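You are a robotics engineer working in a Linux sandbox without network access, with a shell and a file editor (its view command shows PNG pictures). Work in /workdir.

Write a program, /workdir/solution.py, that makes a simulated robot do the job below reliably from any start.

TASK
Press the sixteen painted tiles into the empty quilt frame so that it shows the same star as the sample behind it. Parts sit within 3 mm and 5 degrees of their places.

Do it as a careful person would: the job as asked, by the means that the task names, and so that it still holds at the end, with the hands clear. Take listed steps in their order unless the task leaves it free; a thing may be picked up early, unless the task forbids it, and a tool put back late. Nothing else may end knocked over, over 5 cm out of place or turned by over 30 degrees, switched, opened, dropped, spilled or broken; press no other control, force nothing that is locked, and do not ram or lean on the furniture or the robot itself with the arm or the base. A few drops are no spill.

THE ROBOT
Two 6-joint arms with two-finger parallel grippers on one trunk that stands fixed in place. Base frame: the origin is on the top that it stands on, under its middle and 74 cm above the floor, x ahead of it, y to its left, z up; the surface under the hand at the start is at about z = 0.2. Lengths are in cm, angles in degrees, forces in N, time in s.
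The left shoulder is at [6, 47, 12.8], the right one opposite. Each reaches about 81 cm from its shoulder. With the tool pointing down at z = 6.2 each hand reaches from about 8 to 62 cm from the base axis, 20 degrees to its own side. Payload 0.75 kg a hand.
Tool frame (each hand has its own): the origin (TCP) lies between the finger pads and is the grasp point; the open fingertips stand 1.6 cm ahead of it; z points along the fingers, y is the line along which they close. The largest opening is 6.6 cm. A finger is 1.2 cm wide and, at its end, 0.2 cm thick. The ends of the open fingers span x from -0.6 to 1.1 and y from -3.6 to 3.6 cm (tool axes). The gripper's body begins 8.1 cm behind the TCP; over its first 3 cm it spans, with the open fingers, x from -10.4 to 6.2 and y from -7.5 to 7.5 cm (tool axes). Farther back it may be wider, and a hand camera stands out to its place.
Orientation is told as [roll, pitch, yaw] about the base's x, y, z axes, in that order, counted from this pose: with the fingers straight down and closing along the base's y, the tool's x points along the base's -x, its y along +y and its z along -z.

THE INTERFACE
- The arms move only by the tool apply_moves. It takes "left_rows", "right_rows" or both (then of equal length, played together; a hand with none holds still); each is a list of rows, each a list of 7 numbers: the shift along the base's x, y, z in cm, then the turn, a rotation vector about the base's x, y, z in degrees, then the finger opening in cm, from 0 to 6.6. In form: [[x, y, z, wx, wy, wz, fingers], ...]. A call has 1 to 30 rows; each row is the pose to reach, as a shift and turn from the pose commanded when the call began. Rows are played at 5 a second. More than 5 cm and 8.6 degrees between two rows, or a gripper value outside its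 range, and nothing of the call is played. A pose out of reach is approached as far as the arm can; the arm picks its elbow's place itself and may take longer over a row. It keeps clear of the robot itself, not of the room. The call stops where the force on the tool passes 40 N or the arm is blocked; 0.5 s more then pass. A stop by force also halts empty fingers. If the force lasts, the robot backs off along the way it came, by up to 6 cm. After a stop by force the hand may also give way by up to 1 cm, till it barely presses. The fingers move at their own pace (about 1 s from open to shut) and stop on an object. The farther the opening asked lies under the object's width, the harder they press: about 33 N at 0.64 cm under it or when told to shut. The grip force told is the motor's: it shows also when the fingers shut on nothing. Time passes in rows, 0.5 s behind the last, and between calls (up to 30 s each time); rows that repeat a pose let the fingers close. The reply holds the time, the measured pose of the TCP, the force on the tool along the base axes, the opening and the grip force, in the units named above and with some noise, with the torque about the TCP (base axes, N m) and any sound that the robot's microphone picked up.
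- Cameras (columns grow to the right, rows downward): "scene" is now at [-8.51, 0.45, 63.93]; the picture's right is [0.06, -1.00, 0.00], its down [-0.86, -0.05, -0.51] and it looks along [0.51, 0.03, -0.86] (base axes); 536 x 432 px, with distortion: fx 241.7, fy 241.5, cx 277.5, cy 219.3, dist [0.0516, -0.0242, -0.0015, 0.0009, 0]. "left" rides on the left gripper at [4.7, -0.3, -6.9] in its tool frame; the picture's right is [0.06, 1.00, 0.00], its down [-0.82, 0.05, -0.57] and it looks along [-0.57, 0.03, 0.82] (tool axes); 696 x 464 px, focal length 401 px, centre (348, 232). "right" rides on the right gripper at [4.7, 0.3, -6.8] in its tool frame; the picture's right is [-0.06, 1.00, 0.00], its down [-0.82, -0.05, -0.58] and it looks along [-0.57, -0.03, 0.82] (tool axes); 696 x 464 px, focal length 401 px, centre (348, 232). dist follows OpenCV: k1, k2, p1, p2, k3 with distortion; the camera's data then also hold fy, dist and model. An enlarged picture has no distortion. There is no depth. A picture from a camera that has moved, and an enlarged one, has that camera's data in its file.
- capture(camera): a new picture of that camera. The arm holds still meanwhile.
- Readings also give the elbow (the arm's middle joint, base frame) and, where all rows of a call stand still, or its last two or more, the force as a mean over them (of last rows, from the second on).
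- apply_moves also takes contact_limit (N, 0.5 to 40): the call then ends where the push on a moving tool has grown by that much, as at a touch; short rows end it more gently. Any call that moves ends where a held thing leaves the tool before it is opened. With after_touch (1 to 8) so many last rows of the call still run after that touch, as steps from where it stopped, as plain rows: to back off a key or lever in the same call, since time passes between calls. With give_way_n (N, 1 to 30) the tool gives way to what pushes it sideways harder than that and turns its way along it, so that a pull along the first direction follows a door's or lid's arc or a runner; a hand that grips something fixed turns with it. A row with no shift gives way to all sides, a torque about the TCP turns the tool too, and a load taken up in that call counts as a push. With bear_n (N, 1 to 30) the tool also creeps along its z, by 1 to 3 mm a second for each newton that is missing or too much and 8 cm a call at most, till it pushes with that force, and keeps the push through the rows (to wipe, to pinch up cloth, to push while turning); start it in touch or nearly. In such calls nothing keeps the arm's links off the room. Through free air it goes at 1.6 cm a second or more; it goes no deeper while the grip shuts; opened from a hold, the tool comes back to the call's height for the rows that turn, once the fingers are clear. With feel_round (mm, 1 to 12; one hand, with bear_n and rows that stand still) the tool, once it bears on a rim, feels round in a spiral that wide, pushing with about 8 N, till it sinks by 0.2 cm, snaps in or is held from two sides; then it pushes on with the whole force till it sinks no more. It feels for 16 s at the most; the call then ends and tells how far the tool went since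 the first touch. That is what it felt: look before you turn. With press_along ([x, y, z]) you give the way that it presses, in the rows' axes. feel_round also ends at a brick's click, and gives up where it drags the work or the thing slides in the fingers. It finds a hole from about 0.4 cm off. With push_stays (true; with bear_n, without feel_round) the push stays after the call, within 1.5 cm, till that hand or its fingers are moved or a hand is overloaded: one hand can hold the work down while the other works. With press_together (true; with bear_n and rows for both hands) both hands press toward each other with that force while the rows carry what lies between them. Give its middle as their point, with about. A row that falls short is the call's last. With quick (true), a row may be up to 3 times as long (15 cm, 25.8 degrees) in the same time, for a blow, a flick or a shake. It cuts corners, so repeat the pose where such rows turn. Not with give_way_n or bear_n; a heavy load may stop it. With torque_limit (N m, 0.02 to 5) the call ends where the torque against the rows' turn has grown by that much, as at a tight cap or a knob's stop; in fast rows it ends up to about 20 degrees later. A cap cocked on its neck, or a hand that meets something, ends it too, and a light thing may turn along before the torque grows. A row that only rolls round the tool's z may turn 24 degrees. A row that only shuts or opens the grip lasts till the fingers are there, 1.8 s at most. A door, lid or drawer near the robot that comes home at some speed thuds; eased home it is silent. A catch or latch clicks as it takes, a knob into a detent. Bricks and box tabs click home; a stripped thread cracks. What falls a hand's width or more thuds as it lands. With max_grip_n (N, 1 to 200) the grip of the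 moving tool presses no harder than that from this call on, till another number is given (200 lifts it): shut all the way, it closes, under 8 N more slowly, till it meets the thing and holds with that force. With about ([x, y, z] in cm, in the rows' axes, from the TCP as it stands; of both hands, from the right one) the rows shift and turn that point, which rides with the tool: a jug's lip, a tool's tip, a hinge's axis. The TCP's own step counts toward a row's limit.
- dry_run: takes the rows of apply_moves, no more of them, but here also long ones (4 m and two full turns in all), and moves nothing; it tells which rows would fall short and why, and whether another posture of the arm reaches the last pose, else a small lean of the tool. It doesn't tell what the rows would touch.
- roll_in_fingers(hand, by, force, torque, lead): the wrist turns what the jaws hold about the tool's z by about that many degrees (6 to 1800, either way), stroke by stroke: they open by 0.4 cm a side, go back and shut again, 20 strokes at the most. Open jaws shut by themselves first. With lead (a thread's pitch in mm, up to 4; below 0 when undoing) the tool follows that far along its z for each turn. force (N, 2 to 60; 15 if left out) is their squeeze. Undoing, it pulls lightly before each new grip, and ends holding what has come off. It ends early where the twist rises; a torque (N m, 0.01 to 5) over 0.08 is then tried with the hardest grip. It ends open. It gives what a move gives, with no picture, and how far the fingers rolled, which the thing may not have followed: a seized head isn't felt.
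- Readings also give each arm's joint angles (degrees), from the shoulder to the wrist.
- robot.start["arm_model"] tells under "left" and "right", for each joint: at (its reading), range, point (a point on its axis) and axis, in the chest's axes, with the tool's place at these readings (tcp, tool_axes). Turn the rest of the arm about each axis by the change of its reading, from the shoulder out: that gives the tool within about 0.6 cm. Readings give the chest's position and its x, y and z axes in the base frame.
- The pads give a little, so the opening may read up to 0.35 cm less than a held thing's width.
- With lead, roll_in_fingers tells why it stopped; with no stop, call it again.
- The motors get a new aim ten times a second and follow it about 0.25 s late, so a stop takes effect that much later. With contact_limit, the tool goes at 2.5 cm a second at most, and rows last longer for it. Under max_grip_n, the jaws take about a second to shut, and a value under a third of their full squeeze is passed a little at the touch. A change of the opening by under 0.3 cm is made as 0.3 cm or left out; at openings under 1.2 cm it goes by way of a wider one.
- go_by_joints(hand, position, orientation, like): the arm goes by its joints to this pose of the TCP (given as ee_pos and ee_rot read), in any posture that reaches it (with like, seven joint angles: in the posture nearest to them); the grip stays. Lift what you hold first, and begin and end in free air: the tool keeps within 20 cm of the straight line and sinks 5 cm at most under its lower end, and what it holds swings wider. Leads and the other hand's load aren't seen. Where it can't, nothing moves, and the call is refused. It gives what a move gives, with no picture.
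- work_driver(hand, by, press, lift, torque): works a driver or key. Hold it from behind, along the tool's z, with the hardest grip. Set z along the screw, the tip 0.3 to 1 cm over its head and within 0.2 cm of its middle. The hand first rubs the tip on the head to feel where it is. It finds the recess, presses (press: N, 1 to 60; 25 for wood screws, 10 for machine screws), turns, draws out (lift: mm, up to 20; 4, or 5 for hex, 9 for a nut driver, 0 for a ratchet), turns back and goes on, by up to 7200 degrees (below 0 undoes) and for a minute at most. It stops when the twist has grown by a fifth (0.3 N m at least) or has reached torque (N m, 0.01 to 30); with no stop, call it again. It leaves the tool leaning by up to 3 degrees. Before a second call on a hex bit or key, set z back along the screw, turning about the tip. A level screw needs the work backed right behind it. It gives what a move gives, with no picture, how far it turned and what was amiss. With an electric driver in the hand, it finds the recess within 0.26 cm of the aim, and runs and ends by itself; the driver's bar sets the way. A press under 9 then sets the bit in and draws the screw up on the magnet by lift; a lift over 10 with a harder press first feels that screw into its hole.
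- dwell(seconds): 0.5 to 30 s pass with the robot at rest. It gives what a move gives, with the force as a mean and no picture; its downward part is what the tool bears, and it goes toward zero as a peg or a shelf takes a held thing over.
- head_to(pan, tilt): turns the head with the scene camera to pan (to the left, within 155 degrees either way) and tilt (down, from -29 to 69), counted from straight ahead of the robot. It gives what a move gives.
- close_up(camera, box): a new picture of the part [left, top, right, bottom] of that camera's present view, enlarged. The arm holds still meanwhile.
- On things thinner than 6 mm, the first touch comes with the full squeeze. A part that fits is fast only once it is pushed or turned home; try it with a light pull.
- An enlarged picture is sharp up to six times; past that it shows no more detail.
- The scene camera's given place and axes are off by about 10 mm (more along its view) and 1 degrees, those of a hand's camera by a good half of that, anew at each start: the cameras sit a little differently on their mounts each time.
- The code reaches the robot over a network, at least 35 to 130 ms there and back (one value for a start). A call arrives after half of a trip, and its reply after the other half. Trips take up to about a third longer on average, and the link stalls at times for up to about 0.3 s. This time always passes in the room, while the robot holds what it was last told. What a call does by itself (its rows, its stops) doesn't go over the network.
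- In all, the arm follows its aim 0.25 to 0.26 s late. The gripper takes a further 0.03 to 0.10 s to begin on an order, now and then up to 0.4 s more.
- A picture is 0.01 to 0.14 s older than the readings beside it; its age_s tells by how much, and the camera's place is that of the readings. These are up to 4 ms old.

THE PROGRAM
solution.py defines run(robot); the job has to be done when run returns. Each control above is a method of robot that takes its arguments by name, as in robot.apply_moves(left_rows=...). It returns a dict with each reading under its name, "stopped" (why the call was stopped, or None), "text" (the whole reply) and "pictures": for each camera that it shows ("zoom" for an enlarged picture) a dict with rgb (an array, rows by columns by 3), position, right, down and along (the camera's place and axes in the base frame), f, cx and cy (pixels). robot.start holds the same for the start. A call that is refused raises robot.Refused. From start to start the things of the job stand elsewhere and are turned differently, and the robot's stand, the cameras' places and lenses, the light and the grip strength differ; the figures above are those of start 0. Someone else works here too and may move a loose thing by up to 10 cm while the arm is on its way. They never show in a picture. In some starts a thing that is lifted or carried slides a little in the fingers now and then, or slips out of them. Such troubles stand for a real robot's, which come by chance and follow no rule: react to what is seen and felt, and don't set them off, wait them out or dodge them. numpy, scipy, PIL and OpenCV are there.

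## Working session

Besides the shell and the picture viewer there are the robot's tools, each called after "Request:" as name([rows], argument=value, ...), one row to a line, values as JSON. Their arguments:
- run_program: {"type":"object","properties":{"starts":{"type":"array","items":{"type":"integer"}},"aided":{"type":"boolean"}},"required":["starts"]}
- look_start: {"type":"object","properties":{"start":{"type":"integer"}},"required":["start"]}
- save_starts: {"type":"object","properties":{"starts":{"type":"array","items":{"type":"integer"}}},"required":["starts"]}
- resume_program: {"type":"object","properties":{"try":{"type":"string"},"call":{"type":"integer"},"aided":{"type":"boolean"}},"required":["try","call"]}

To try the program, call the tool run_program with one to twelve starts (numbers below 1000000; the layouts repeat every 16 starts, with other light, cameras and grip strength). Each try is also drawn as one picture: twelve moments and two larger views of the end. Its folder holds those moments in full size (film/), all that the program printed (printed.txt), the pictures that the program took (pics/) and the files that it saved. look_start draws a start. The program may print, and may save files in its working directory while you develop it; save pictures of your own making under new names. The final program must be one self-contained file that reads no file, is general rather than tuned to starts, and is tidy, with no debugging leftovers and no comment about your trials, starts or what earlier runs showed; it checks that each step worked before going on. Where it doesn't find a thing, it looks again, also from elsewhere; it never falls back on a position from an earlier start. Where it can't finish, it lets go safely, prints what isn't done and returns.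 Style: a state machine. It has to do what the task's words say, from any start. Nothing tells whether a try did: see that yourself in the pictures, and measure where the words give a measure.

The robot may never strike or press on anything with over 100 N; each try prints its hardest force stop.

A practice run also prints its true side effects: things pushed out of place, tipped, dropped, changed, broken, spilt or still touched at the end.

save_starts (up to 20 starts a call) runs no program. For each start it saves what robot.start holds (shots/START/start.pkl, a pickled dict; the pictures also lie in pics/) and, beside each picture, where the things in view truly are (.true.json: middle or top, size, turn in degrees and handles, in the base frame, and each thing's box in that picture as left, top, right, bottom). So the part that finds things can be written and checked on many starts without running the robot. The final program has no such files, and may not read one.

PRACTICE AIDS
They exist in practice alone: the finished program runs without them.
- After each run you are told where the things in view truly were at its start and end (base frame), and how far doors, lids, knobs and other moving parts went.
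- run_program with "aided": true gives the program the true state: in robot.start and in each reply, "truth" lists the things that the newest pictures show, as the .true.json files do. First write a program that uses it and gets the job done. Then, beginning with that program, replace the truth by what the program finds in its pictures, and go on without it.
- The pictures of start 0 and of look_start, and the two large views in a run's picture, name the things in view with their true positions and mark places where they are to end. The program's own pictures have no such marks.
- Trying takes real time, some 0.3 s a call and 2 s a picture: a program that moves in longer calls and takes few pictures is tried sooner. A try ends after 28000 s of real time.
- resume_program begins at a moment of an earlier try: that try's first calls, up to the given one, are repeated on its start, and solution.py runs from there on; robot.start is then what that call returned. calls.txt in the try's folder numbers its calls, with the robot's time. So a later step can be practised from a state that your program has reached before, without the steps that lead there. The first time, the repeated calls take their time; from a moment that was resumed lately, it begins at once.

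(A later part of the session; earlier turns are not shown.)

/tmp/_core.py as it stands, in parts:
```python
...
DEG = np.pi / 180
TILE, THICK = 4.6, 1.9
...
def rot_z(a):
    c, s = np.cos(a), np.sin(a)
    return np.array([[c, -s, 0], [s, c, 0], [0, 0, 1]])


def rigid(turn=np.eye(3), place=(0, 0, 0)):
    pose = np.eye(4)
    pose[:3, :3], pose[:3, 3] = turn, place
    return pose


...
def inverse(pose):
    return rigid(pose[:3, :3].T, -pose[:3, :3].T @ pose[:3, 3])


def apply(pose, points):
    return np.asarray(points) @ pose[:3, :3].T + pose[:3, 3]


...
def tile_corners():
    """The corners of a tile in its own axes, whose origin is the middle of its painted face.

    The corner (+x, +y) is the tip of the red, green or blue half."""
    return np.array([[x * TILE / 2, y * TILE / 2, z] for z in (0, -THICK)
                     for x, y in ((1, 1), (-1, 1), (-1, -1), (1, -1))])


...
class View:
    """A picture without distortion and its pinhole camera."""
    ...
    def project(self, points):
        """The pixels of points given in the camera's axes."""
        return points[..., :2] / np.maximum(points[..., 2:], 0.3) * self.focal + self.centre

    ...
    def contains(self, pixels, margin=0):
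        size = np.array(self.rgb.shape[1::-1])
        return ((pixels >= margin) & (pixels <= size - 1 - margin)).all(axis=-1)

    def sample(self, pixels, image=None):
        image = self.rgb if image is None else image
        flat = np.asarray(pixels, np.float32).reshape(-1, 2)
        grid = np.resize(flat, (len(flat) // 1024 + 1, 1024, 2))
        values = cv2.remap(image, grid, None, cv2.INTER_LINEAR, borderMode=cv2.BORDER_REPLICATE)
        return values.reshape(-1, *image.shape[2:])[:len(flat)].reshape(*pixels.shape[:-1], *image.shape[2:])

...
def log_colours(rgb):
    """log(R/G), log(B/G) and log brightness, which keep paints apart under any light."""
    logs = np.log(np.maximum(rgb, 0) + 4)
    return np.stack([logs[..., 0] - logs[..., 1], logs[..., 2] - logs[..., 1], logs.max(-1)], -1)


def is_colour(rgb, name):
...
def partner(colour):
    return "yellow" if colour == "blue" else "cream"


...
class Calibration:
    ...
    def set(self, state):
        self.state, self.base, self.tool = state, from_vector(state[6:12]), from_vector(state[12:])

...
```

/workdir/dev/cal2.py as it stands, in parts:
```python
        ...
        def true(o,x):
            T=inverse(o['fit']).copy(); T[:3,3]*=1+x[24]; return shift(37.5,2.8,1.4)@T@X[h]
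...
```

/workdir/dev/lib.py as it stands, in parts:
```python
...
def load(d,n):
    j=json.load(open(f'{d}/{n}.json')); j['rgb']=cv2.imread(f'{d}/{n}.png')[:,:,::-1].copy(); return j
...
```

View /workdir/dev/a.png

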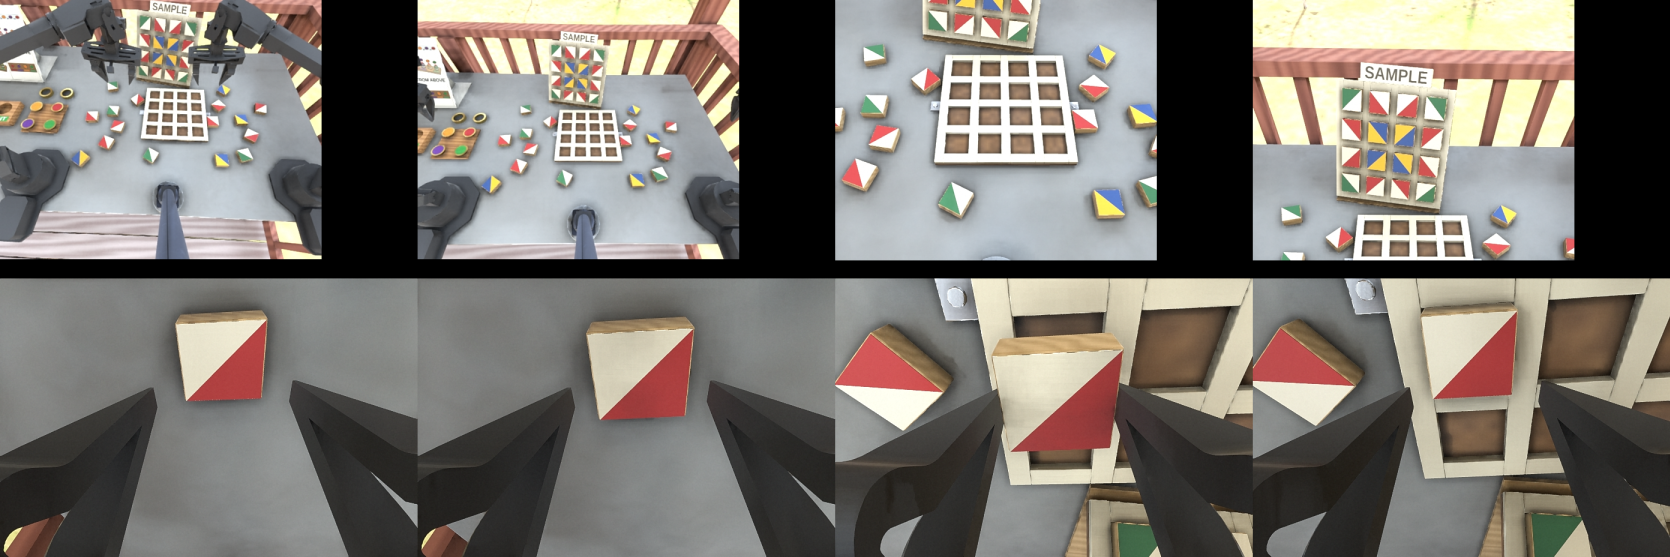

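```bash
cd /workdir; cat > dev/col2.py <<'EOF'
exec(open('/workdir/dev/lib.py').read())
rows=[]
for s in sorted(int(d) for d in os.listdir('shots')):
    for c in('scene','left','right'):
        p=load(f'shots/{s}/pics','000_'+c); v=View(p); tr=json.load(open(f'shots/{s}/pics/000_{c}.true.json'))['things']
        def proj(P):
            X=apply(inverse(v.pose),P)
            if 'dist' in p: return cv2.projectPoints(X,np.zeros(3),np.zeros(3),np.array([[p['f'],0,p['cx']],[0,p.get('fy',p['f']),p['cy']],[0,0,1.]]),np.array(p['dist'],float))[0][:,0]
            return v.project(X)
        for t in tr:
            if 'tile' not in t['name'] or 'box' not in t: continue
            b=np.array(t['box'],float).reshape(2,2)
            if not v.contains(b,2).all(): continue
            P=rigid(rot_z(t['yaw']*DEG),(*t['centre'][:2],THICK)); px=proj(apply(P,tile_corners())); off=b.mean(0)-(px.min(0)+px.max(0))/2-.5
            col=t['name'].split()[0]
            for name,sg in((col,1),(partner(col),-1)):
                pts=sg*np.array([[.9,.9,0],[1.3,.5,0],[.5,1.3,0],[1.2,1.2,0]]); x=v.sample(proj(apply(P,pts))+off)
                if np.ptp(x,axis=0).max()<25: rows.append((s,c,name,x.mean(0)))
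pickle.dump(rows,open('dev/cols.pkl','wb'))
EOF
python3 dev/col2.py; cat > dev/col3.py <<'EOF'
exec(open('/workdir/dev/lib.py').read())
rows=pickle.load(open('dev/cols.pkl','rb'))
G={}
for s,c,n,x in rows:
    if np.ptp(x)>25 or n=='cream' and x.max()>95: G.setdefault((s,c,n),[]).append(x)
for n in('red','green','blue','yellow','cream'):
    K=[k for k in G if k[2]==n]; M=np.array([np.median(G[k],axis=0) for k in K]); L=log_colours(M)
    print(n,len(K),'R/G',np.percentile(L[:,0],(0,1,5,50,95,99,100)),'B/G',np.percentile(L[:,1],(0,1,5,50,95,99,100)),'max',np.percentile(M.max(1),(0,1,5,50,95,99,100)).round())
    for k,m,l in zip(K,M,L):
        bad=[x.round() for x in G[k] if not is_colour(x,n)]
        if bad: print('   ',k,len(bad),len(G[k]),bad[0],log_colours(bad[0])[:2])
EOF
python3 dev/col3.py
```

```text
red 254 R/G [0.   0.01 0.02 0.06 0.1  0.13 0.18] B/G [-0.2  -0.17 -0.16 -0.12 -0.09 -0.08 -0.07] max [173. 179. 193. 225. 254. 255. 255.]
    (0, 'scene', 'red') 8 8 [190. 174. 154.] [ 0.09 -0.12]
    (0, 'left', 'red') 1 1 [233. 223. 195.] [ 0.04 -0.13]
    (1, 'scene', 'red') 8 8 [236. 223. 195.] [ 0.06 -0.13]
    (1, 'right', 'red') 1 1 [248. 235. 207.] [ 0.05 -0.12]
    (2, 'scene', 'red') 8 8 [230. 221. 194.] [ 0.04 -0.13]
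    (2, 'left', 'red') 2 2 [251. 237. 210.] [ 0.06 -0.12]
    (2, 'right', 'red') 1 1 [210. 199. 173.] [ 0.05 -0.14]
    (3, 'scene', 'red') 3 3 [228. 222. 202.] [ 0.03 -0.09]
    (3, 'left', 'red') 1 1 [214. 204. 184.] [ 0.05 -0.1 ]
    (3, 'right', 'red') 1 1 [254. 249. 228.] [ 0.02 -0.09]
    (4, 'scene', 'red') 8 8 [202. 187. 166.] [ 0.08 -0.12]
    (4, 'left', 'red') 2 2 [223. 208. 186.] [ 0.07 -0.11]
    (5, 'scene', 'red') 8 8 [209. 194. 171.] [ 0.07 -0.12]
    (5, 'left', 'red') 4 4 [224. 209. 182.] [ 0.07 -0.14]
    (5, 'right', 'red') 2 2 [223. 200. 178.] [ 0.11 -0.11]
    (6, 'scene', 'red') 8 8 [235. 216. 186.] [ 0.08 -0.15]
    (6, 'left', 'red') 1 1 [200. 188. 166.] [ 0.06 -0.12]
    (6, 'right', 'red') 2 2 [218. 207. 181.] [ 0.05 -0.13]
    (7, 'scene', 'red') 7 7 [221. 206. 186.] [ 0.07 -0.1 ]
    (7, 'left', 'red') 3 3 [242. 233. 208.] [ 0.04 -0.11]
    (7, 'right', 'red') 2 2 [255. 237. 215.] [ 0.07 -0.1 ]
    (8, 'scene', 'red') 7 7 [199. 195. 174.] [ 0.02 -0.11]
    (8, 'left', 'red') 2 2 [215. 200. 173.] [ 0.07 -0.14]
    (8, 'right', 'red') 2 2 [217. 208. 182.] [ 0.04 -0.13]
    (9, 'scene', 'red') 8 8 [218. 201. 180.] [ 0.08 -0.11]
    (10, 'scene', 'red') 8 8 [212. 203. 181.] [ 0.04 -0.11]
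    (10, 'left', 'red') 1 1 [212. 177. 144.] [ 0.18 -0.2 ]
    (10, 'right', 'red') 1 1 [223. 206. 178.] [ 0.08 -0.14]
    (11, 'scene', 'red') 8 8 [220. 202. 187.] [ 0.08 -0.08]
    (11, 'left', 'red') 1 1 [183. 173. 154.] [ 0.05 -0.11]
    (12, 'scene', 'red') 8 8 [233. 216. 191.] [ 0.07 -0.12]
    (13, 'left', 'red') 2 2 [250. 233. 204.] [ 0.07 -0.13]
    (13, 'right', 'red') 1 1 [205. 193. 173.] [ 0.06 -0.11]
    (14, 'scene', 'red') 8 8 [194. 186. 163.] [ 0.04 -0.13]
    (14, 'right', 'red') 1 1 [193. 180. 157.] [ 0.07 -0.13]
    (15, 'scene', 'red') 8 8 [217. 203. 185.] [ 0.07 -0.09]
    (15, 'left', 'red') 2 2 [223. 213. 196.] [ 0.05 -0.08]
    (100, 'scene', 'red') 8 8 [181. 170. 152.] [ 0.06 -0.11]
    (100, 'left', 'red') 1 1 [194. 184. 165.] [ 0.05 -0.11]
    (100, 'right', 'red') 1 1 [229. 216. 195.] [ 0.06 -0.1 ]
    (101, 'scene', 'red') 8 8 [237. 226. 202.] [ 0.05 -0.11]
    (101, 'left', 'red') 2 2 [245. 239. 220.] [ 0.02 -0.08]
    (102, 'scene', 'red') 1 1 [205. 199. 179.] [ 0.03 -0.1 ]
    (102, 'left', 'red') 1 1 [215. 200. 176.] [ 0.07 -0.13]
    (102, 'right', 'red') 1 1 [217. 209. 191.] [ 0.04 -0.09]
    (103, 'scene', 'red') 8 8 [223. 207. 183.] [ 0.07 -0.12]
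    (103, 'left', 'red') 3 3 [209. 195. 171.] [ 0.07 -0.13]
    (103, 'right', 'red') 1 1 [233. 225. 202.] [ 0.03 -0.11]
    (104, 'scene', 'red') 8 8 [193. 185. 166.] [ 0.04 -0.11]
    (104, 'left', 'red') 1 1 [212. 197. 172.] [ 0.07 -0.13]
    (104, 'right', 'red') 2 2 [236. 218. 189.] [ 0.08 -0.14]
    (105, 'scene', 'red') 8 8 [224. 211. 192.] [ 0.06 -0.09]
    (105, 'left', 'red') 2 2 [216. 194. 172.] [ 0.11 -0.12]
    (105, 'right', 'red') 1 1 [186. 178. 161.] [ 0.04 -0.1 ]
    (106, 'scene', 'red') 8 8 [221. 206. 179.] [ 0.07 -0.14]
    (106, 'left', 'red') 2 2 [244. 225. 197.] [ 0.08 -0.13]
    (106, 'right', 'red') 2 2 [224. 208. 183.] [ 0.07 -0.13]
    (107, 'scene', 'red') 8 8 [208. 194. 174.] [ 0.07 -0.11]
    (107, 'left', 'red') 1 1 [178. 172. 150.] [ 0.03 -0.13]
    (108, 'scene', 'red') 8 8 [245. 235. 215.] [ 0.04 -0.09]
    (109, 'scene', 'red') 8 8 [252. 252. 221.] [ 0.   -0.13]
    (109, 'left', 'red') 2 2 [242. 226. 194.] [ 0.07 -0.15]
    (109, 'right', 'red') 2 2 [215. 197. 173.] [ 0.09 -0.13]
    (110, 'scene', 'red') 8 8 [238. 219. 194.] [ 0.08 -0.12]
    (110, 'left', 'red') 2 2 [225. 209. 183.] [ 0.07 -0.13]
    (111, 'left', 'red') 3 3 [253. 246. 223.] [ 0.03 -0.1 ]
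    (111, 'right', 'red') 1 1 [214. 207. 188.] [ 0.03 -0.09]
    (112, 'scene', 'red') 8 8 [225. 213. 185.] [ 0.05 -0.14]
    (113, 'left', 'red') 2 2 [210. 190. 159.] [ 0.1  -0.17]
    (113, 'right', 'red') 2 2 [200. 185. 154.] [ 0.08 -0.18]
    (114, 'scene', 'red') 8 8 [198. 189. 171.] [ 0.05 -0.1 ]
    (114, 'left', 'red') 1 1 [236. 219. 193.] [ 0.07 -0.12]
    (115, 'scene', 'red') 8 8 [224. 210. 190.] [ 0.06 -0.1 ]
    (115, 'left', 'red') 3 3 [255. 237. 205.] [ 0.07 -0.14]
    (115, 'right', 'red') 1 1 [247. 234. 206.] [ 0.05 -0.13]
    (116, 'scene', 'red') 8 8 [214. 202. 186.] [ 0.06 -0.08]
    (116, 'left', 'red') 1 1 [221. 208. 189.] [ 0.06 -0.09]
    (117, 'scene', 'red') 8 8 [228. 208. 181.] [ 0.09 -0.14]
    (117, 'left', 'red') 2 2 [227. 216. 189.] [ 0.05 -0.13]
    (117, 'right', 'red') 1 1 [228. 216. 188.] [ 0.05 -0.14]
    (118, 'scene', 'red') 8 8 [253. 253. 221.] [ 0.   -0.13]
    (118, 'left', 'red') 2 2 [253. 237. 203.] [ 0.06 -0.15]
    (119, 'scene', 'red') 8 8 [226. 204. 178.] [ 0.1  -0.13]
    (119, 'left', 'red') 3 3 [216. 199. 177.] [ 0.08 -0.11]
    (119, 'right', 'red') 2 2 [223. 203. 178.] [ 0.09 -0.13]
    (300, 'scene', 'red') 8 8 [228. 218. 193.] [ 0.04 -0.12]
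    (301, 'scene', 'red') 8 8 [216. 211. 190.] [ 0.02 -0.1 ]
    (301, 'left', 'red') 2 2 [237. 225. 198.] [ 0.05 -0.13]
    (301, 'right', 'red') 2 2 [210. 194. 172.] [ 0.08 -0.12]
    (302, 'scene', 'red') 8 8 [197. 190. 165.] [ 0.04 -0.14]
    (302, 'left', 'red') 2 2 [226. 204. 179.] [ 0.1  -0.13]
    (303, 'scene', 'red') 8 8 [230. 211. 181.] [ 0.08 -0.15]
    (303, 'left', 'red') 3 3 [246. 234. 204.] [ 0.05 -0.13]
    (304, 'scene', 'red') 8 8 [207. 198. 177.] [ 0.04 -0.11]
    (304, 'left', 'red') 2 2 [219. 203. 178.] [ 0.07 -0.13]
    (304, 'right', 'red') 1 1 [255. 249. 213.] [ 0.02 -0.15]
    (305, 'scene', 'red') 8 8 [239. 213. 185.] [ 0.11 -0.14]
    (305, 'left', 'red') 2 2 [249. 232. 203.] [ 0.07 -0.13]
    (305, 'right', 'red') 1 1 [246. 240. 215.] [ 0.02 -0.11]
    (306, 'scene', 'red') 8 8 [228. 215. 189.] [ 0.06 -0.13]
    (306, 'left', 'red') 1 1 [222. 210. 185.] [ 0.05 -0.12]
    (307, 'scene', 'red') 8 8 [219. 199. 177.] [ 0.09 -0.11]
    (307, 'right', 'red') 1 1 [232. 223. 206.] [ 0.04 -0.08]
    (308, 'scene', 'red') 7 7 [207. 197. 180.] [ 0.05 -0.09]
    (308, 'right', 'red') 1 1 [217. 203. 185.] [ 0.07 -0.09]
    (309, 'scene', 'red') 8 8 [214. 202. 181.] [ 0.06 -0.11]
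    (309, 'left', 'red') 1 1 [208. 201. 178.] [ 0.03 -0.12]
    (310, 'scene', 'red') 8 8 [212. 196. 171.] [ 0.08 -0.13]
    (311, 'left', 'red') 1 1 [216. 201. 181.] [ 0.07 -0.1 ]
    (311, 'right', 'red') 1 1 [229. 212. 198.] [ 0.08 -0.07]
    (312, 'scene', 'red') 5 5 [234. 226. 205.] [ 0.03 -0.1 ]
    (312, 'left', 'red') 1 1 [255. 254. 229.] [ 0.  -0.1]
    (313, 'scene', 'red') 1 1 [202. 196. 175.] [ 0.03 -0.11]
    (313, 'left', 'red') 1 1 [255. 245. 211.] [ 0.04 -0.15]
    (315, 'scene', 'red') 8 8 [224. 215. 196.] [ 0.04 -0.09]
    (315, 'left', 'red') 2 2 [221. 211. 191.] [ 0.05 -0.1 ]
    (315, 'right', 'red') 1 1 [246. 232. 206.] [ 0.06 -0.12]
    (316, 'scene', 'red') 8 8 [215. 201. 180.] [ 0.07 -0.11]
    (317, 'scene', 'red') 8 8 [253. 243. 225.] [ 0.04 -0.08]
    (319, 'scene', 'red') 8 8 [233. 219. 191.] [ 0.06 -0.13]
    (319, 'left', 'red') 3 3 [230. 214. 184.] [ 0.07 -0.15]
    (319, 'right', 'red') 1 1 [209. 201. 181.] [ 0.04 -0.1 ]
    (320, 'scene', 'red') 8 8 [217. 209. 182.] [ 0.04 -0.14]
    (320, 'left', 'red') 2 2 [212. 199. 170.] [ 0.06 -0.15]
    (321, 'scene', 'red') 8 8 [199. 188. 162.] [ 0.06 -0.15]
    (321, 'left', 'red') 1 1 [244. 234. 203.] [ 0.04 -0.14]
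    (321, 'right', 'red') 1 1 [243. 226. 194.] [ 0.07 -0.15]
    (322, 'scene', 'red') 8 8 [218. 202. 173.] [ 0.07 -0.15]
    (322, 'left', 'red') 1 1 [220. 216. 187.] [ 0.02 -0.14]
    (323, 'scene', 'red') 8 8 [230. 219. 198.] [ 0.05 -0.1 ]
    (323, 'left', 'red') 1 1 [254. 243. 210.] [ 0.04 -0.14]
    (323, 'right', 'red') 1 1 [239. 230. 213.] [ 0.04 -0.08]
    (324, 'scene', 'red') 8 8 [241. 224. 195.] [ 0.07 -0.14]
    (324, 'left', 'red') 2 2 [232. 215. 193.] [ 0.07 -0.11]
    (324, 'right', 'red') 1 1 [227. 213. 187.] [ 0.06 -0.13]
    (325, 'scene', 'red') 8 8 [216. 205. 188.] [ 0.05 -0.08]
    (325, 'left', 'red') 2 2 [225. 217. 199.] [ 0.04 -0.08]
    (325, 'right', 'red') 1 1 [225. 216. 199.] [ 0.04 -0.08]
    (326, 'scene', 'red') 8 8 [222. 207. 185.] [ 0.07 -0.11]
    (326, 'left', 'red') 2 2 [200. 192. 173.] [ 0.04 -0.1 ]
    (326, 'right', 'red') 1 1 [232. 220. 192.] [ 0.05 -0.13]
    (327, 'scene', 'red') 8 8 [201. 189. 166.] [ 0.06 -0.13]
    (327, 'left', 'red') 2 2 [193. 182. 161.] [ 0.06 -0.12]
    (327, 'right', 'red') 1 1 [235. 230. 208.] [ 0.02 -0.1 ]
    (328, 'left', 'red') 2 2 [254. 235. 205.] [ 0.08 -0.13]
    (329, 'scene', 'red') 8 8 [240. 222. 198.] [ 0.08 -0.11]
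    (329, 'left', 'red') 1 1 [245. 235. 210.] [ 0.04 -0.11]
    (329, 'right', 'red') 1 1 [205. 200. 179.] [ 0.02 -0.11]
    (330, 'scene', 'red') 8 8 [252. 239. 211.] [ 0.05 -0.12]
    (330, 'left', 'red') 1 1 [210. 201. 178.] [ 0.04 -0.12]
    (331, 'scene', 'red') 8 8 [215. 201. 176.] [ 0.07 -0.13]
    (331, 'left', 'red') 2 2 [197. 186. 164.] [ 0.06 -0.12]
    (331, 'right', 'red') 1 1 [254. 232. 195.] [ 0.09 -0.17]
    (332, 'scene', 'red') 8 8 [237. 199. 171.] [ 0.17 -0.15]
    (333, 'scene', 'red') 5 5 [223. 220. 197.] [ 0.01 -0.11]
    (333, 'left', 'red') 2 2 [214. 201. 177.] [ 0.06 -0.12]
    (333, 'right', 'red') 2 2 [202. 188. 168.] [ 0.07 -0.11]
    (335, 'scene', 'red') 8 8 [255. 246. 217.] [ 0.04 -0.12]
    (335, 'left', 'red') 2 2 [255. 244. 204.] [ 0.04 -0.18]
    (335, 'right', 'red') 2 2 [224. 202. 174.] [ 0.1  -0.15]
    (336, 'scene', 'red') 8 8 [236. 223. 197.] [ 0.06 -0.12]
    (336, 'left', 'red') 2 2 [232. 215. 188.] [ 0.07 -0.13]
    (336, 'right', 'red') 1 1 [236. 215. 186.] [ 0.09 -0.14]
    (337, 'left', 'red') 2 2 [231. 218. 200.] [ 0.06 -0.08]
    (338, 'scene', 'red') 8 8 [218. 201. 178.] [ 0.08 -0.12]
    (338, 'left', 'red') 2 2 [229. 217. 193.] [ 0.05 -0.11]
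    (339, 'scene', 'red') 7 7 [216. 204. 179.] [ 0.06 -0.13]
    (339, 'left', 'red') 1 1 [229. 218. 193.] [ 0.05 -0.12]
    (339, 'right', 'red') 1 1 [223. 213. 192.] [ 0.05 -0.1 ]
    (340, 'scene', 'red') 5 5 [186. 177. 159.] [ 0.05 -0.1 ]
    (340, 'right', 'red') 1 1 [254. 245. 215.] [ 0.04 -0.13]
    (341, 'scene', 'red') 1 1 [213. 203. 187.] [ 0.05 -0.08]
    (342, 'scene', 'red') 8 8 [229. 208. 175.] [ 0.09 -0.17]
    (342, 'right', 'red') 1 1 [231. 216. 188.] [ 0.07 -0.14]
    (343, 'scene', 'red') 8 8 [232. 218. 202.] [ 0.06 -0.07]
    (343, 'left', 'red') 2 2 [255. 244. 227.] [ 0.04 -0.07]
    (344, 'left', 'red') 2 2 [220. 206. 188.] [ 0.06 -0.09]
    (345, 'scene', 'red') 8 8 [220. 200. 180.] [ 0.09 -0.1 ]
    (345, 'left', 'red') 1 1 [212. 188. 167.] [ 0.12 -0.12]
    (346, 'scene', 'red') 1 1 [228. 224. 202.] [ 0.02 -0.1 ]
    (346, 'left', 'red') 1 1 [231. 221. 203.] [ 0.04 -0.08]
    (346, 'right', 'red') 3 3 [245. 235. 215.] [ 0.04 -0.09]
    (347, 'scene', 'red') 4 4 [255. 249. 229.] [ 0.02 -0.08]
    (348, 'scene', 'red') 8 8 [229. 215. 186.] [ 0.06 -0.14]
    (348, 'left', 'red') 2 2 [212. 195. 166.] [ 0.08 -0.16]
    (349, 'scene', 'red') 7 7 [241. 228. 203.] [ 0.05 -0.11]
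    (349, 'left', 'red') 2 2 [215. 200. 173.] [ 0.07 -0.14]
    (349, 'right', 'red') 1 1 [173. 165. 146.] [ 0.05 -0.12]
    (350, 'scene', 'red') 8 8 [188. 177. 162.] [ 0.06 -0.09]
    (350, 'left', 'red') 2 2 [228. 213. 189.] [ 0.07 -0.12]
    (351, 'scene', 'red') 8 8 [223. 215. 195.] [ 0.04 -0.1 ]
    (351, 'left', 'red') 2 2 [189. 179. 161.] [ 0.05 -0.1 ]
    (351, 'right', 'red') 1 1 [239. 234. 213.] [ 0.02 -0.09]
    (352, 'scene', 'red') 8 8 [224. 216. 187.] [ 0.04 -0.14]
    (352, 'left', 'red') 2 2 [210. 195. 168.] [ 0.07 -0.15]
    (354, 'scene', 'red') 8 8 [196. 178. 158.] [ 0.09 -0.12]
    (354, 'left', 'red') 2 2 [250. 234. 204.] [ 0.07 -0.13]
    (355, 'scene', 'red') 8 8 [194. 185. 164.] [ 0.05 -0.12]
    (355, 'left', 'red') 1 1 [219. 203. 174.] [ 0.07 -0.15]
    (355, 'right', 'red') 2 2 [202. 191. 169.] [ 0.05 -0.12]
    (356, 'scene', 'red') 4 4 [238. 232. 212.] [ 0.03 -0.09]
    (356, 'left', 'red') 2 2 [170. 158. 139.] [ 0.07 -0.12]
    (356, 'right', 'red') 1 1 [252. 235. 214.] [ 0.07 -0.09]
    (357, 'scene', 'red') 7 7 [218. 212. 189.] [ 0.03 -0.11]
    (357, 'left', 'red') 4 4 [255. 236. 203.] [ 0.08 -0.15]
    (358, 'scene', 'red') 8 8 [231. 212. 180.] [ 0.08 -0.16]
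    (358, 'left', 'red') 2 2 [232. 221. 194.] [ 0.05 -0.13]
    (359, 'scene', 'red') 7 7 [213. 201. 178.] [ 0.06 -0.12]
    (359, 'left', 'red') 2 2 [234. 220. 192.] [ 0.06 -0.13]
    (360, 'scene', 'red') 8 8 [254. 236. 202.] [ 0.07 -0.15]
    (360, 'left', 'red') 2 2 [253. 241. 209.] [ 0.05 -0.14]
    (360, 'right', 'red') 1 1 [254. 247. 221.] [ 0.03 -0.11]
    (361, 'scene', 'red') 2 2 [228. 218. 202.] [ 0.04 -0.07]
    (362, 'scene', 'red') 8 8 [227. 215. 196.] [ 0.05 -0.09]
    (362, 'right', 'red') 1 1 [213. 194. 168.] [ 0.09 -0.14]
    (363, 'scene', 'red') 4 4 [255. 255. 227.] [ 0.   -0.11]
    (363, 'left', 'red') 2 2 [237. 219. 190.] [ 0.08 -0.14]
    (363, 'right', 'red') 1 1 [253. 247. 227.] [ 0.02 -0.08]
    (364, 'scene', 'red') 8 8 [228. 212. 184.] [ 0.07 -0.14]
    (365, 'scene', 'red') 8 8 [232. 221. 197.] [ 0.05 -0.11]
    (365, 'left', 'red') 2 2 [224. 211. 192.] [ 0.06 -0.09]
    (366, 'scene', 'red') 8 8 [205. 196. 172.] [ 0.04 -0.13]
    (366, 'left', 'red') 2 2 [254. 252. 215.] [ 0.01 -0.16]
    (366, 'right', 'red') 1 1 [254. 244. 215.] [ 0.04 -0.12]
    (367, 'scene', 'red') 8 8 [200. 187. 164.] [ 0.07 -0.13]
    (367, 'left', 'red') 3 3 [211. 193. 169.] [ 0.09 -0.13]
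    (368, 'scene', 'red') 8 8 [255. 244. 222.] [ 0.04 -0.09]
    (368, 'right', 'red') 1 1 [233. 222. 203.] [ 0.05 -0.09]
    (369, 'scene', 'red') 8 8 [234. 200. 160.] [ 0.15 -0.22]
    (370, 'scene', 'red') 8 8 [227. 213. 195.] [ 0.06 -0.09]
    (370, 'left', 'red') 1 1 [243. 232. 214.] [ 0.05 -0.08]
    (370, 'right', 'red') 1 1 [245. 231. 209.] [ 0.06 -0.1 ]
    (371, 'scene', 'red') 8 8 [228. 202. 171.] [ 0.12 -0.16]
    (371, 'left', 'red') 3 3 [207. 202. 180.] [ 0.02 -0.11]
    (371, 'right', 'red') 2 2 [212. 190. 162.] [ 0.11 -0.16]
    (372, 'scene', 'red') 4 4 [188. 181. 162.] [ 0.04 -0.11]
    (372, 'left', 'red') 1 1 [209. 203. 183.] [ 0.03 -0.1 ]
    (373, 'scene', 'red') 8 8 [233. 221. 198.] [ 0.05 -0.11]
    (373, 'left', 'red') 2 2 [204. 187. 166.] [ 0.09 -0.12]
    (373, 'right', 'red') 1 1 [247. 244. 220.] [ 0.01 -0.1 ]
    (374, 'scene', 'red') 8 8 [201. 192. 172.] [ 0.04 -0.11]
    (374, 'left', 'red') 2 2 [214. 200. 174.] [ 0.07 -0.14]
    (375, 'left', 'red') 1 1 [209. 195. 173.] [ 0.07 -0.12]
    (376, 'scene', 'red') 8 8 [217. 211. 184.] [ 0.03 -0.13]
    (376, 'left', 'red') 1 1 [225. 217. 198.] [ 0.04 -0.09]
    (377, 'scene', 'red') 5 5 [223. 216. 195.] [ 0.03 -0.1 ]
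    (377, 'left', 'red') 2 2 [254. 245. 218.] [ 0.04 -0.11]
< truncated lines 249-837 >
...1 -0.03]
    (110, 'scene', 'cream') 12 12 [ 69. 108.  76.] [-0.43 -0.34]
    (110, 'left', 'cream') 3 3 [ 65. 104.  71.] [-0.45 -0.36]
    (111, 'scene', 'cream') 12 12 [ 66. 113.  82.] [-0.51 -0.31]
    (111, 'left', 'cream') 5 5 [ 75. 123.  87.] [-0.47 -0.33]
    (111, 'right', 'cream') 1 1 [164.  65.  67.] [0.89 0.03]
    (112, 'scene', 'cream') 12 12 [ 69. 111.  75.] [-0.45 -0.38]
    (112, 'left', 'cream') 2 2 [107. 172. 118.] [-0.46 -0.37]
    (113, 'scene', 'cream') 12 12 [ 55. 100.  70.] [-0.57 -0.34]
    (113, 'left', 'cream') 3 3 [56. 91. 58.] [-0.46 -0.43]
    (113, 'right', 'cream') 2 2 [149.  52.  48.] [ 1.01 -0.07]
    (114, 'scene', 'cream') 12 12 [ 63. 104.  74.] [-0.48 -0.33]
    (114, 'left', 'cream') 3 3 [ 66. 105.  72.] [-0.44 -0.36]
    (114, 'right', 'cream') 1 1 [178.  64.  61.] [ 0.98 -0.05]
    (115, 'scene', 'cream') 12 12 [ 64. 104.  74.] [-0.46 -0.33]
    (115, 'left', 'cream') 5 5 [ 72. 115.  77.] [-0.45 -0.38]
    (115, 'right', 'cream') 1 1 [188.  71.  69.] [ 0.94 -0.03]
    (116, 'scene', 'cream') 12 12 [ 69. 110.  80.] [-0.45 -0.31]
    (116, 'left', 'cream') 2 2 [ 65. 107.  78.] [-0.48 -0.3 ]
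    (116, 'right', 'cream') 1 1 [174.  66.  68.] [0.93 0.03]
    (117, 'scene', 'cream') 12 12 [ 66. 106.  72.] [-0.45 -0.37]
    (117, 'left', 'cream') 3 3 [ 66. 109.  73.] [-0.48 -0.38]
    (117, 'right', 'cream') 1 1 [173.  63.  61.] [ 0.97 -0.03]
    (118, 'scene', 'cream') 12 12 [ 77. 120.  81.] [-0.43 -0.38]
    (118, 'left', 'cream') 3 3 [ 73. 117.  78.] [-0.45 -0.39]
    (119, 'scene', 'cream') 12 12 [ 64. 100.  68.] [-0.42 -0.37]
    (119, 'left', 'cream') 5 5 [61. 96. 67.] [-0.43 -0.34]
    (119, 'right', 'cream') 2 2 [171.  58.  57.] [ 1.04 -0.02]
    (300, 'scene', 'cream') 12 12 [ 63. 105.  72.] [-0.49 -0.36]
    (300, 'left', 'cream') 1 1 [56. 94. 62.] [-0.49 -0.4 ]
    (301, 'scene', 'cream') 12 12 [ 60. 103.  73.] [-0.51 -0.33]
    (301, 'left', 'cream') 3 3 [ 62. 102.  71.] [-0.47 -0.35]
    (301, 'right', 'cream') 1 1 [165.  57.  54.] [ 1.02 -0.05]
    (302, 'scene', 'cream') 12 12 [53. 88. 59.] [-0.48 -0.38]
    (302, 'left', 'cream') 3 3 [ 64. 102.  69.] [-0.44 -0.37]
    (303, 'scene', 'cream') 12 12 [ 66. 103.  68.] [-0.42 -0.4 ]
    (303, 'left', 'cream') 5 5 [ 69. 115.  78.] [-0.49 -0.37]
    (304, 'scene', 'cream') 12 12 [58. 98. 68.] [-0.5  -0.35]
    (304, 'left', 'cream') 3 3 [ 62. 101.  69.] [-0.46 -0.36]
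    (304, 'right', 'cream') 1 1 [213.  78.  75.] [ 0.97 -0.04]
    (305, 'scene', 'cream') 12 12 [ 69. 103.  70.] [-0.38 -0.37]
    (305, 'left', 'cream') 3 3 [ 69. 110.  73.] [-0.45 -0.39]
    (305, 'right', 'cream') 1 1 [187.  69.  68.] [ 0.96 -0.01]
    (306, 'scene', 'cream') 12 12 [ 71. 113.  79.] [-0.44 -0.34]
    (306, 'left', 'cream') 2 2 [59. 99. 68.] [-0.49 -0.36]
    (307, 'scene', 'cream') 12 12 [ 62. 100.  70.] [-0.45 -0.34]
    (307, 'left', 'cream') 2 2 [56. 97. 68.] [-0.52 -0.34]
    (307, 'right', 'cream') 1 1 [175.  68.  70.] [0.91 0.03]
    (308, 'scene', 'cream') 12 12 [ 61. 102.  73.] [-0.49 -0.32]
    (308, 'left', 'cream') 3 3 [174.  66.  68.] [0.93 0.03]
    (308, 'right', 'cream') 1 1 [168.  59.  59.] [1. 0.]
    (309, 'scene', 'cream') 12 12 [ 61. 100.  70.] [-0.47 -0.34]
    (309, 'left', 'cream') 5 5 [ 59. 101.  71.] [-0.51 -0.34]
    (310, 'scene', 'cream') 12 12 [52. 85. 57.] [-0.46 -0.38]
    (310, 'right', 'cream') 1 1 [195.  72.  70.] [ 0.96 -0.03]
    (311, 'scene', 'cream') 12 12 [56. 96. 73.] [-0.51 -0.26]
    (311, 'left', 'cream') 2 2 [60. 98. 69.] [-0.47 -0.33]
    (311, 'right', 'cream') 2 2 [172.  61.  65.] [1.   0.06]
    (312, 'scene', 'cream') 12 12 [ 72. 122.  87.] [-0.51 -0.33]
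    (312, 'left', 'cream') 3 3 [ 82. 132.  88.] [-0.46 -0.39]
    (312, 'right', 'cream') 3 3 [206.  78.  80.] [0.94 0.02]
    (313, 'scene', 'cream') 12 12 [ 62. 109.  77.] [-0.54 -0.33]
    (313, 'left', 'cream') 3 3 [ 76. 124.  87.] [-0.47 -0.34]
    (313, 'right', 'cream') 1 1 [170.  68.  71.] [0.88 0.04]
    (314, 'scene', 'cream') 11 11 [ 61. 106.  79.] [-0.53 -0.28]
    (314, 'left', 'cream') 2 2 [ 67. 112.  86.] [-0.49 -0.25]
    (314, 'right', 'cream') 1 1 [170.  62.  65.] [0.97 0.04]
    (315, 'scene', 'cream') 12 12 [ 67. 115.  81.] [-0.52 -0.34]
    (315, 'left', 'cream') 4 4 [ 61. 104.  72.] [-0.51 -0.35]
    (315, 'right', 'cream') 1 1 [188.  71.  70.] [ 0.94 -0.01]
    (316, 'scene', 'cream') 12 12 [56. 90. 63.] [-0.45 -0.34]
    (316, 'left', 'cream') 1 1 [60. 97. 67.] [-0.46 -0.35]
    (317, 'scene', 'cream') 12 12 [ 76. 125.  88.] [-0.48 -0.34]
    (317, 'left', 'cream') 2 2 [ 59. 113.  88.] [-0.62 -0.24]
    (317, 'right', 'cream') 1 1 [199.  74.  75.] [0.96 0.01]
    (318, 'scene', 'cream') 12 12 [ 64. 108.  80.] [-0.5  -0.29]
    (319, 'scene', 'cream') 12 12 [ 64. 103.  70.] [-0.45 -0.37]
    (319, 'left', 'cream') 5 5 [ 64. 104.  70.] [-0.46 -0.38]
    (319, 'right', 'cream') 1 1 [158.  57.  57.] [0.98 0.  ]
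    (320, 'scene', 'cream') 12 12 [ 65. 106.  72.] [-0.47 -0.37]
    (320, 'left', 'cream') 4 4 [ 62. 101.  68.] [-0.46 -0.38]
    (321, 'scene', 'cream') 12 12 [56. 92. 62.] [-0.47 -0.37]
    (321, 'left', 'cream') 2 2 [ 64. 111.  75.] [-0.53 -0.38]
    (321, 'right', 'cream') 2 2 [183.  64.  62.] [ 1.01 -0.03]
    (322, 'scene', 'cream') 12 12 [ 65. 106.  69.] [-0.47 -0.41]
    (322, 'left', 'cream') 3 3 [ 61. 104.  70.] [-0.51 -0.38]
    (322, 'right', 'cream') 1 1 [158.  58.  57.] [ 0.96 -0.02]
    (323, 'scene', 'cream') 12 12 [ 66. 109.  78.] [-0.48 -0.32]
    (323, 'left', 'cream') 2 2 [ 75. 121.  82.] [-0.46 -0.37]
    (323, 'right', 'cream') 1 1 [179.  68.  71.] [0.93 0.04]
    (324, 'scene', 'cream') 12 12 [ 77. 122.  83.] [-0.44 -0.37]
    (324, 'left', 'cream') 2 2 [177.  61.  59.] [ 1.02 -0.03]
    (324, 'right', 'cream') 1 1 [173.  59.  57.] [ 1.03 -0.03]
    (325, 'scene', 'cream') 12 12 [ 60. 103.  74.] [-0.51 -0.32]
    (325, 'left', 'cream') 3 3 [ 63. 107.  76.] [-0.5  -0.33]
    (325, 'right', 'cream') 1 1 [170.  62.  65.] [0.97 0.04]
    (326, 'scene', 'cream') 12 12 [62. 99. 69.] [-0.45 -0.34]
    (326, 'left', 'cream') 3 3 [55. 94. 65.] [-0.51 -0.35]
    (327, 'scene', 'cream') 12 12 [59. 98. 68.] [-0.48 -0.35]
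    (327, 'left', 'cream') 3 3 [52. 87. 59.] [-0.49 -0.37]
    (327, 'right', 'cream') 3 3 [186.  71.  73.] [0.93 0.03]
    (328, 'scene', 'cream') 11 11 [ 69. 117.  86.] [-0.51 -0.3 ]
    (328, 'left', 'cream') 2 2 [197.  65.  63.] [ 1.07 -0.03]
    (328, 'right', 'cream') 1 1 [165.  63.  67.] [0.93 0.06]
    (329, 'scene', 'cream') 12 12 [ 75. 119.  82.] [-0.44 -0.36]
    (329, 'left', 'cream') 2 2 [ 78. 128.  91.] [-0.48 -0.33]
    (329, 'right', 'cream') 2 2 [179.  68.  67.] [ 0.93 -0.01]
    (330, 'scene', 'cream') 12 12 [ 74. 124.  83.] [-0.5  -0.39]
    (330, 'left', 'cream') 1 2 [158.  55.  54.] [ 1.01 -0.02]
    (331, 'scene', 'cream') 12 12 [ 63. 105.  72.] [-0.49 -0.36]
    (331, 'left', 'cream') 3 3 [54. 91. 60.] [-0.49 -0.39]
    (331, 'right', 'cream') 1 1 [198.  70.  64.] [ 1.   -0.08]
    (332, 'scene', 'cream') 12 12 [68. 99. 66.] [-0.36 -0.39]
    (332, 'left', 'cream') 1 1 [ 70. 117.  87.] [-0.49 -0.28]
    (333, 'scene', 'cream') 12 12 [ 63. 110.  77.] [-0.53 -0.34]
    (333, 'left', 'cream') 4 4 [ 65. 105.  75.] [-0.46 -0.32]
    (333, 'right', 'cream') 2 2 [151.  53.  53.] [1. 0.]
    (334, 'scene', 'cream') 12 12 [ 64. 106.  80.] [-0.48 -0.27]
    (334, 'right', 'cream') 1 1 [182.  72.  77.] [0.9  0.06]
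    (335, 'scene', 'cream') 12 12 [ 74. 119.  82.] [-0.46 -0.36]
    (335, 'left', 'cream') 3 3 [ 79. 127.  82.] [-0.46 -0.42]
    (335, 'right', 'cream') 2 2 [174.  59.  56.] [ 1.04 -0.05]
    (336, 'scene', 'cream') 12 12 [ 69. 111.  77.] [-0.45 -0.35]
    (336, 'left', 'cream') 3 3 [ 69. 111.  77.] [-0.45 -0.35]
    (336, 'right', 'cream') 1 1 [184.  68.  65.] [ 0.96 -0.04]
    (337, 'scene', 'cream') 12 12 [ 62. 108.  78.] [-0.53 -0.31]
    (337, 'left', 'cream') 3 3 [ 66. 110.  77.] [-0.49 -0.34]
    (338, 'scene', 'cream') 12 12 [ 68. 106.  75.] [-0.42 -0.33]
    (338, 'left', 'cream') 4 4 [ 63. 103.  73.] [-0.47 -0.33]
    (338, 'right', 'cream') 1 1 [160.  62.  64.] [0.91 0.03]
    (339, 'scene', 'cream') 12 12 [ 64. 106.  73.] [-0.48 -0.36]
    (339, 'left', 'cream') 2 2 [ 67. 112.  78.] [-0.49 -0.35]
    (339, 'right', 'cream') 2 2 [169.  63.  62.] [ 0.95 -0.02]
    (340, 'scene', 'cream') 12 12 [54. 90. 64.] [-0.48 -0.32]
    (340, 'left', 'cream') 4 4 [ 62. 107.  76.] [-0.52 -0.33]
    (340, 'right', 'cream') 1 1 [205.  73.  71.] [ 1.   -0.03]
    (341, 'scene', 'cream') 12 12 [ 67. 114.  85.] [-0.51 -0.28]
    (341, 'left', 'cream') 2 2 [ 59. 101.  74.] [-0.51 -0.3 ]
    (342, 'scene', 'cream') 12 12 [59. 90. 59.] [-0.4 -0.4]
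    (342, 'right', 'cream') 1 1 [176.  64.  62.] [ 0.97 -0.03]
    (343, 'scene', 'cream') 12 12 [ 69. 113.  82.] [-0.47 -0.31]
    (343, 'left', 'cream') 3 3 [ 74. 119.  86.] [-0.46 -0.31]
    (343, 'right', 'cream') 1 1 [182.  68.  73.] [0.95 0.07]
    (344, 'scene', 'cream') 12 12 [ 62. 107.  79.] [-0.52 -0.29]
    (344, 'left', 'cream') 3 3 [60. 97. 69.] [-0.46 -0.32]
    (344, 'right', 'cream') 1 1 [142.  58.  64.] [0.86 0.09]
    (345, 'scene', 'cream') 12 12 [ 67. 106.  74.] [-0.44 -0.34]
    (345, 'left', 'cream') 2 2 [61. 95. 67.] [-0.42 -0.33]
    (345, 'right', 'cream') 3 3 [164.  58.  63.] [1.   0.08]
    (346, 'scene', 'cream') 12 12 [ 66. 116.  83.] [-0.54 -0.32]
    (346, 'left', 'cream') 1 1 [175.  63.  64.] [0.98 0.01]
    (346, 'right', 'cream') 3 3 [188.  71.  72.] [0.94 0.01]
    (347, 'scene', 'cream') 12 12 [ 80. 138.  99.] [-0.53 -0.32]
    (347, 'left', 'cream') 2 2 [ 60. 110.  82.] [-0.58 -0.28]
    (347, 'right', 'cream') 1 1 [168.  68.  72.] [0.87 0.05]
    (348, 'scene', 'cream') 12 12 [ 67. 108.  73.] [-0.46 -0.37]
    (348, 'left', 'cream') 4 4 [62. 99. 66.] [-0.45 -0.39]
    (349, 'scene', 'cream') 12 12 [ 69. 113.  79.] [-0.47 -0.34]
    (349, 'left', 'cream') 4 4 [61. 99. 67.] [-0.46 -0.37]
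    (349, 'right', 'cream') 2 2 [130.  45.  45.] [1.01 0.  ]
    (350, 'scene', 'cream') 12 12 [55. 90. 65.] [-0.47 -0.31]
    (350, 'left', 'cream') 3 3 [ 65. 104.  73.] [-0.45 -0.34]
    (351, 'scene', 'cream') 12 12 [ 64. 106.  76.] [-0.48 -0.32]
    (351, 'left', 'cream') 3 3 [52. 90. 63.] [-0.52 -0.34]
    (352, 'scene', 'cream') 12 12 [ 67. 108.  73.] [-0.46 -0.37]
    (352, 'left', 'cream') 4 4 [ 64. 100.  67.] [-0.42 -0.38]
    (353, 'scene', 'cream') 12 12 [56. 97. 71.] [-0.52 -0.3 ]
    (353, 'left', 'cream') 1 1 [51. 95. 65.] [-0.59 -0.36]
    (353, 'right', 'cream') 2 2 [172.  66.  66.] [0.92 0.  ]
    (354, 'scene', 'cream') 12 12 [62. 96. 67.] [-0.42 -0.34]
    (354, 'left', 'cream') 4 4 [ 73. 116.  80.] [-0.44 -0.36]
    (354, 'right', 'cream') 1 1 [185.  67.  66.] [ 0.98 -0.01]
    (355, 'scene', 'cream') 12 12 [56. 95. 65.] [-0.5  -0.36]
    (355, 'left', 'cream') 2 2 [ 64. 106.  71.] [-0.48 -0.38]
    (355, 'right', 'cream') 2 2 [153.  55.  52.] [ 0.98 -0.05]
    (356, 'scene', 'cream') 12 12 [ 71. 120.  86.] [-0.5  -0.32]
    (356, 'left', 'cream') 2 2 [48. 76. 52.] [-0.43 -0.36]
    (356, 'right', 'cream') 1 1 [202.  74.  72.] [ 0.97 -0.03]
    (357, 'scene', 'cream') 12 12 [ 64. 108.  75.] [-0.5  -0.35]
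    (357, 'left', 'cream') 5 5 [ 72. 113.  75.] [-0.43 -0.39]
    (357, 'right', 'cream') 2 2 [148.  57.  57.] [0.91 0.  ]
    (358, 'scene', 'cream') 12 12 [60. 97. 63.] [-0.46 -0.41]
    (358, 'left', 'cream') 3 3 [ 65. 109.  75.] [-0.49 -0.36]
    (358, 'right', 'cream') 1 1 [173.  66.  66.] [0.93 0.  ]
    (359, 'scene', 'cream') 11 12 [ 63. 103.  72.] [-0.47 -0.34]
    (359, 'left', 'cream') 3 3 [ 67. 112.  75.] [-0.49 -0.38]
    (359, 'right', 'cream') 1 1 [170.  60.  57.] [ 1.   -0.05]
    (360, 'scene', 'cream') 11 11 [ 86. 132.  87.] [-0.41 -0.4 ]
    (360, 'left', 'cream') 2 2 [199.  67.  60.] [ 1.05 -0.1 ]
    (360, 'right', 'cream') 2 2 [205.  73.  70.] [ 1.   -0.04]
    (361, 'scene', 'cream') 12 12 [ 73. 122.  90.] [-0.49 -0.29]
    (361, 'left', 'cream') 2 2 [ 65. 110.  82.] [-0.5  -0.28]
    (361, 'right', 'cream') 1 1 [178.  65.  67.] [0.97 0.03]
    (362, 'scene', 'cream') 12 12 [ 66. 108.  78.] [-0.47 -0.31]
    (362, 'left', 'cream') 1 1 [155.  57.  58.] [0.96 0.02]
    (363, 'scene', 'cream') 12 12 [ 94. 147. 102.] [-0.43 -0.35]
    (363, 'left', 'cream') 4 4 [ 68. 109.  73.] [-0.45 -0.38]
    (363, 'right', 'cream') 1 2 [201.  72.  73.] [0.99 0.01]
    (364, 'scene', 'cream') 12 12 [ 66. 108.  72.] [-0.47 -0.39]
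    (364, 'left', 'cream') 1 1 [ 66. 106.  73.] [-0.45 -0.36]
    (365, 'scene', 'cream') 12 12 [ 68. 112.  79.] [-0.48 -0.33]
    (365, 'left', 'cream') 4 4 [ 64. 105.  76.] [-0.47 -0.31]
    (365, 'right', 'cream') 2 2 [214.  83.  85.] [0.92 0.02]
    (366, 'scene', 'cream') 12 12 [57. 95. 66.] [-0.48 -0.35]
    (366, 'left', 'cream') 3 3 [ 76. 126.  84.] [-0.49 -0.39]
    (366, 'right', 'cream') 1 1 [197.  75.  72.] [ 0.93 -0.04]
    (367, 'scene', 'cream') 12 12 [56. 91. 62.] [-0.46 -0.36]
    (367, 'left', 'cream') 5 5 [59. 94. 65.] [-0.44 -0.35]
    (368, 'scene', 'cream') 12 12 [ 81. 127.  90.] [-0.43 -0.33]
    (368, 'left', 'cream') 1 1 [169.  67.  71.] [0.89 0.05]
    (368, 'right', 'cream') 1 1 [183.  67.  67.] [0.97 0.  ]
    (369, 'scene', 'cream') 12 12 [ 71. 105.  65.] [-0.37 -0.46]
    (370, 'scene', 'cream') 12 12 [ 71. 113.  81.] [-0.44 -0.32]
    (370, 'left', 'cream') 3 3 [ 66. 109.  80.] [-0.48 -0.3 ]
    (371, 'scene', 'cream') 12 12 [ 65. 100.  64.] [-0.41 -0.42]
    (371, 'left', 'cream') 5 5 [ 61. 104.  72.] [-0.51 -0.35]
    (371, 'right', 'cream') 1 1 [168.  59.  56.] [ 1.   -0.05]
    (372, 'scene', 'cream') 12 12 [53. 91. 64.] [-0.51 -0.33]
    (372, 'left', 'cream') 2 2 [ 60. 104.  74.] [-0.52 -0.33]
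    (372, 'right', 'cream') 1 1 [166.  64.  68.] [0.92 0.06]
    (373, 'scene', 'cream') 12 12 [ 70. 116.  81.] [-0.48 -0.34]
    (373, 'left', 'cream') 3 3 [57. 92. 64.] [-0.45 -0.34]
    (374, 'scene', 'cream') 12 12 [53. 89. 62.] [-0.49 -0.34]
    (374, 'left', 'cream') 3 3 [ 59. 100.  67.] [-0.5  -0.38]
    (374, 'right', 'cream') 1 1 [157.  64.  68.] [0.86 0.06]
    (375, 'scene', 'cream') 12 12 [ 62. 105.  77.] [-0.5 -0.3]
    (375, 'left', 'cream') 2 2 [60. 99. 70.] [-0.48 -0.33]
    (375, 'right', 'cream') 3 3 [155.  57.  58.] [0.96 0.02]
    (376, 'scene', 'cream') 12 12 [ 64. 110.  76.] [-0.52 -0.35]
    (376, 'left', 'cream') 2 2 [178.  63.  64.] [1.   0.01]
    (376, 'right', 'cream') 2 2 [175.  63.  65.] [0.98 0.03]
    (377, 'scene', 'cream') 12 12 [ 68. 116.  82.] [-0.51 -0.33]
    (377, 'left', 'cream') 4 4 [ 79. 124.  90.] [-0.43 -0.31]
    (377, 'right', 'cream') 1 1 [200.  75.  75.] [0.95 0.  ]
    (378, 'scene', 'cream') 12 12 [ 62. 104.  72.] [-0.49 -0.35]
    (378, 'left', 'cream') 1 1 [167.  59.  56.] [ 1.   -0.05]
    (378, 'right', 'cream') 3 3 [173.  62.  60.] [ 0.99 -0.03]
    (379, 'scene', 'cream') 12 12 [ 67. 113.  80.] [-0.5  -0.33]
    (379, 'left', 'cream') 3 3 [ 73. 117.  79.] [-0.45 -0.38]
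    (379, 'right', 'cream') 2 2 [190.  69.  69.] [0.98 0.  ]
```

```bash
cd /workdir; sed -i "s/rot_z(t\['yaw'\]\*DEG)/rot_z((t['yaw']+180)*DEG)/" dev/col2.py; python3 dev/col2.py; python3 dev/col3.py | cut -c1-170 | head -30; python3 - <<'EOF'
exec(open('/workdir/dev/lib.py').read())
rows=pickle.load(open('dev/cols.pkl','rb'))
Y=sorted([(x[1],s,c,x.round()) for s,c,n,x in rows if n=='yellow'],key=lambda r:-r[0]); seen=set()
for g,s,c,x in Y:
    if (s,c) not in seen and len(seen)<8: seen.add((s,c)); print(s,c,x,log_colours(x)[:2])
EOF
```

```text
red 307 R/G [0.85 0.87 0.91 0.98 1.07 1.11 1.16] B/G [-0.14 -0.1  -0.07 -0.02  0.04  0.07  0.09] max [134. 134. 144. 170. 202. 221. 255.]
green 213 R/G [-0.62 -0.58 -0.52 -0.46 -0.41 -0.36 -0.35] B/G [-0.44 -0.41 -0.39 -0.34 -0.28 -0.25 -0.24] max [ 76.  83.  90. 105. 126. 138. 172.]
blue 161 R/G [-0.33 -0.32 -0.3  -0.25 -0.19 -0.16 -0.13] B/G [0.32 0.36 0.38 0.43 0.49 0.51 0.52] max [109. 111. 117. 136. 166. 182. 197.]
    (360, 'scene', 'blue') 1 4 [ 95. 105. 135.] [-0.1   0.24]
yellow 157 R/G [0.08 0.12 0.19 0.24 0.28 0.32 0.36] B/G [-1.1  -1.08 -1.02 -0.95 -0.85 -0.84 -0.78] max [173. 180. 189. 221. 253. 255. 255.]
cream 314 R/G [-0.1  -0.03  0.    0.05  0.09  0.12  0.18] B/G [-0.2  -0.17 -0.16 -0.11 -0.05 -0.02 -0.  ] max [116. 176. 193. 224. 254. 255. 255.]
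13 scene [254. 234.  92.] [ 0.08 -0.91]
365 right [255. 234.  97.] [ 0.08 -0.86]
363 scene [254. 230.  84.] [ 0.1  -0.98]
347 scene [254. 218.  92.] [ 0.15 -0.84]
312 right [254. 215.  89.] [ 0.16 -0.86]
118 scene [253. 214.  84.] [ 0.16 -0.91]
360 right [255. 212.  88.] [ 0.18 -0.85]
15 right [255. 210.  85.] [ 0.19 -0.88]
```

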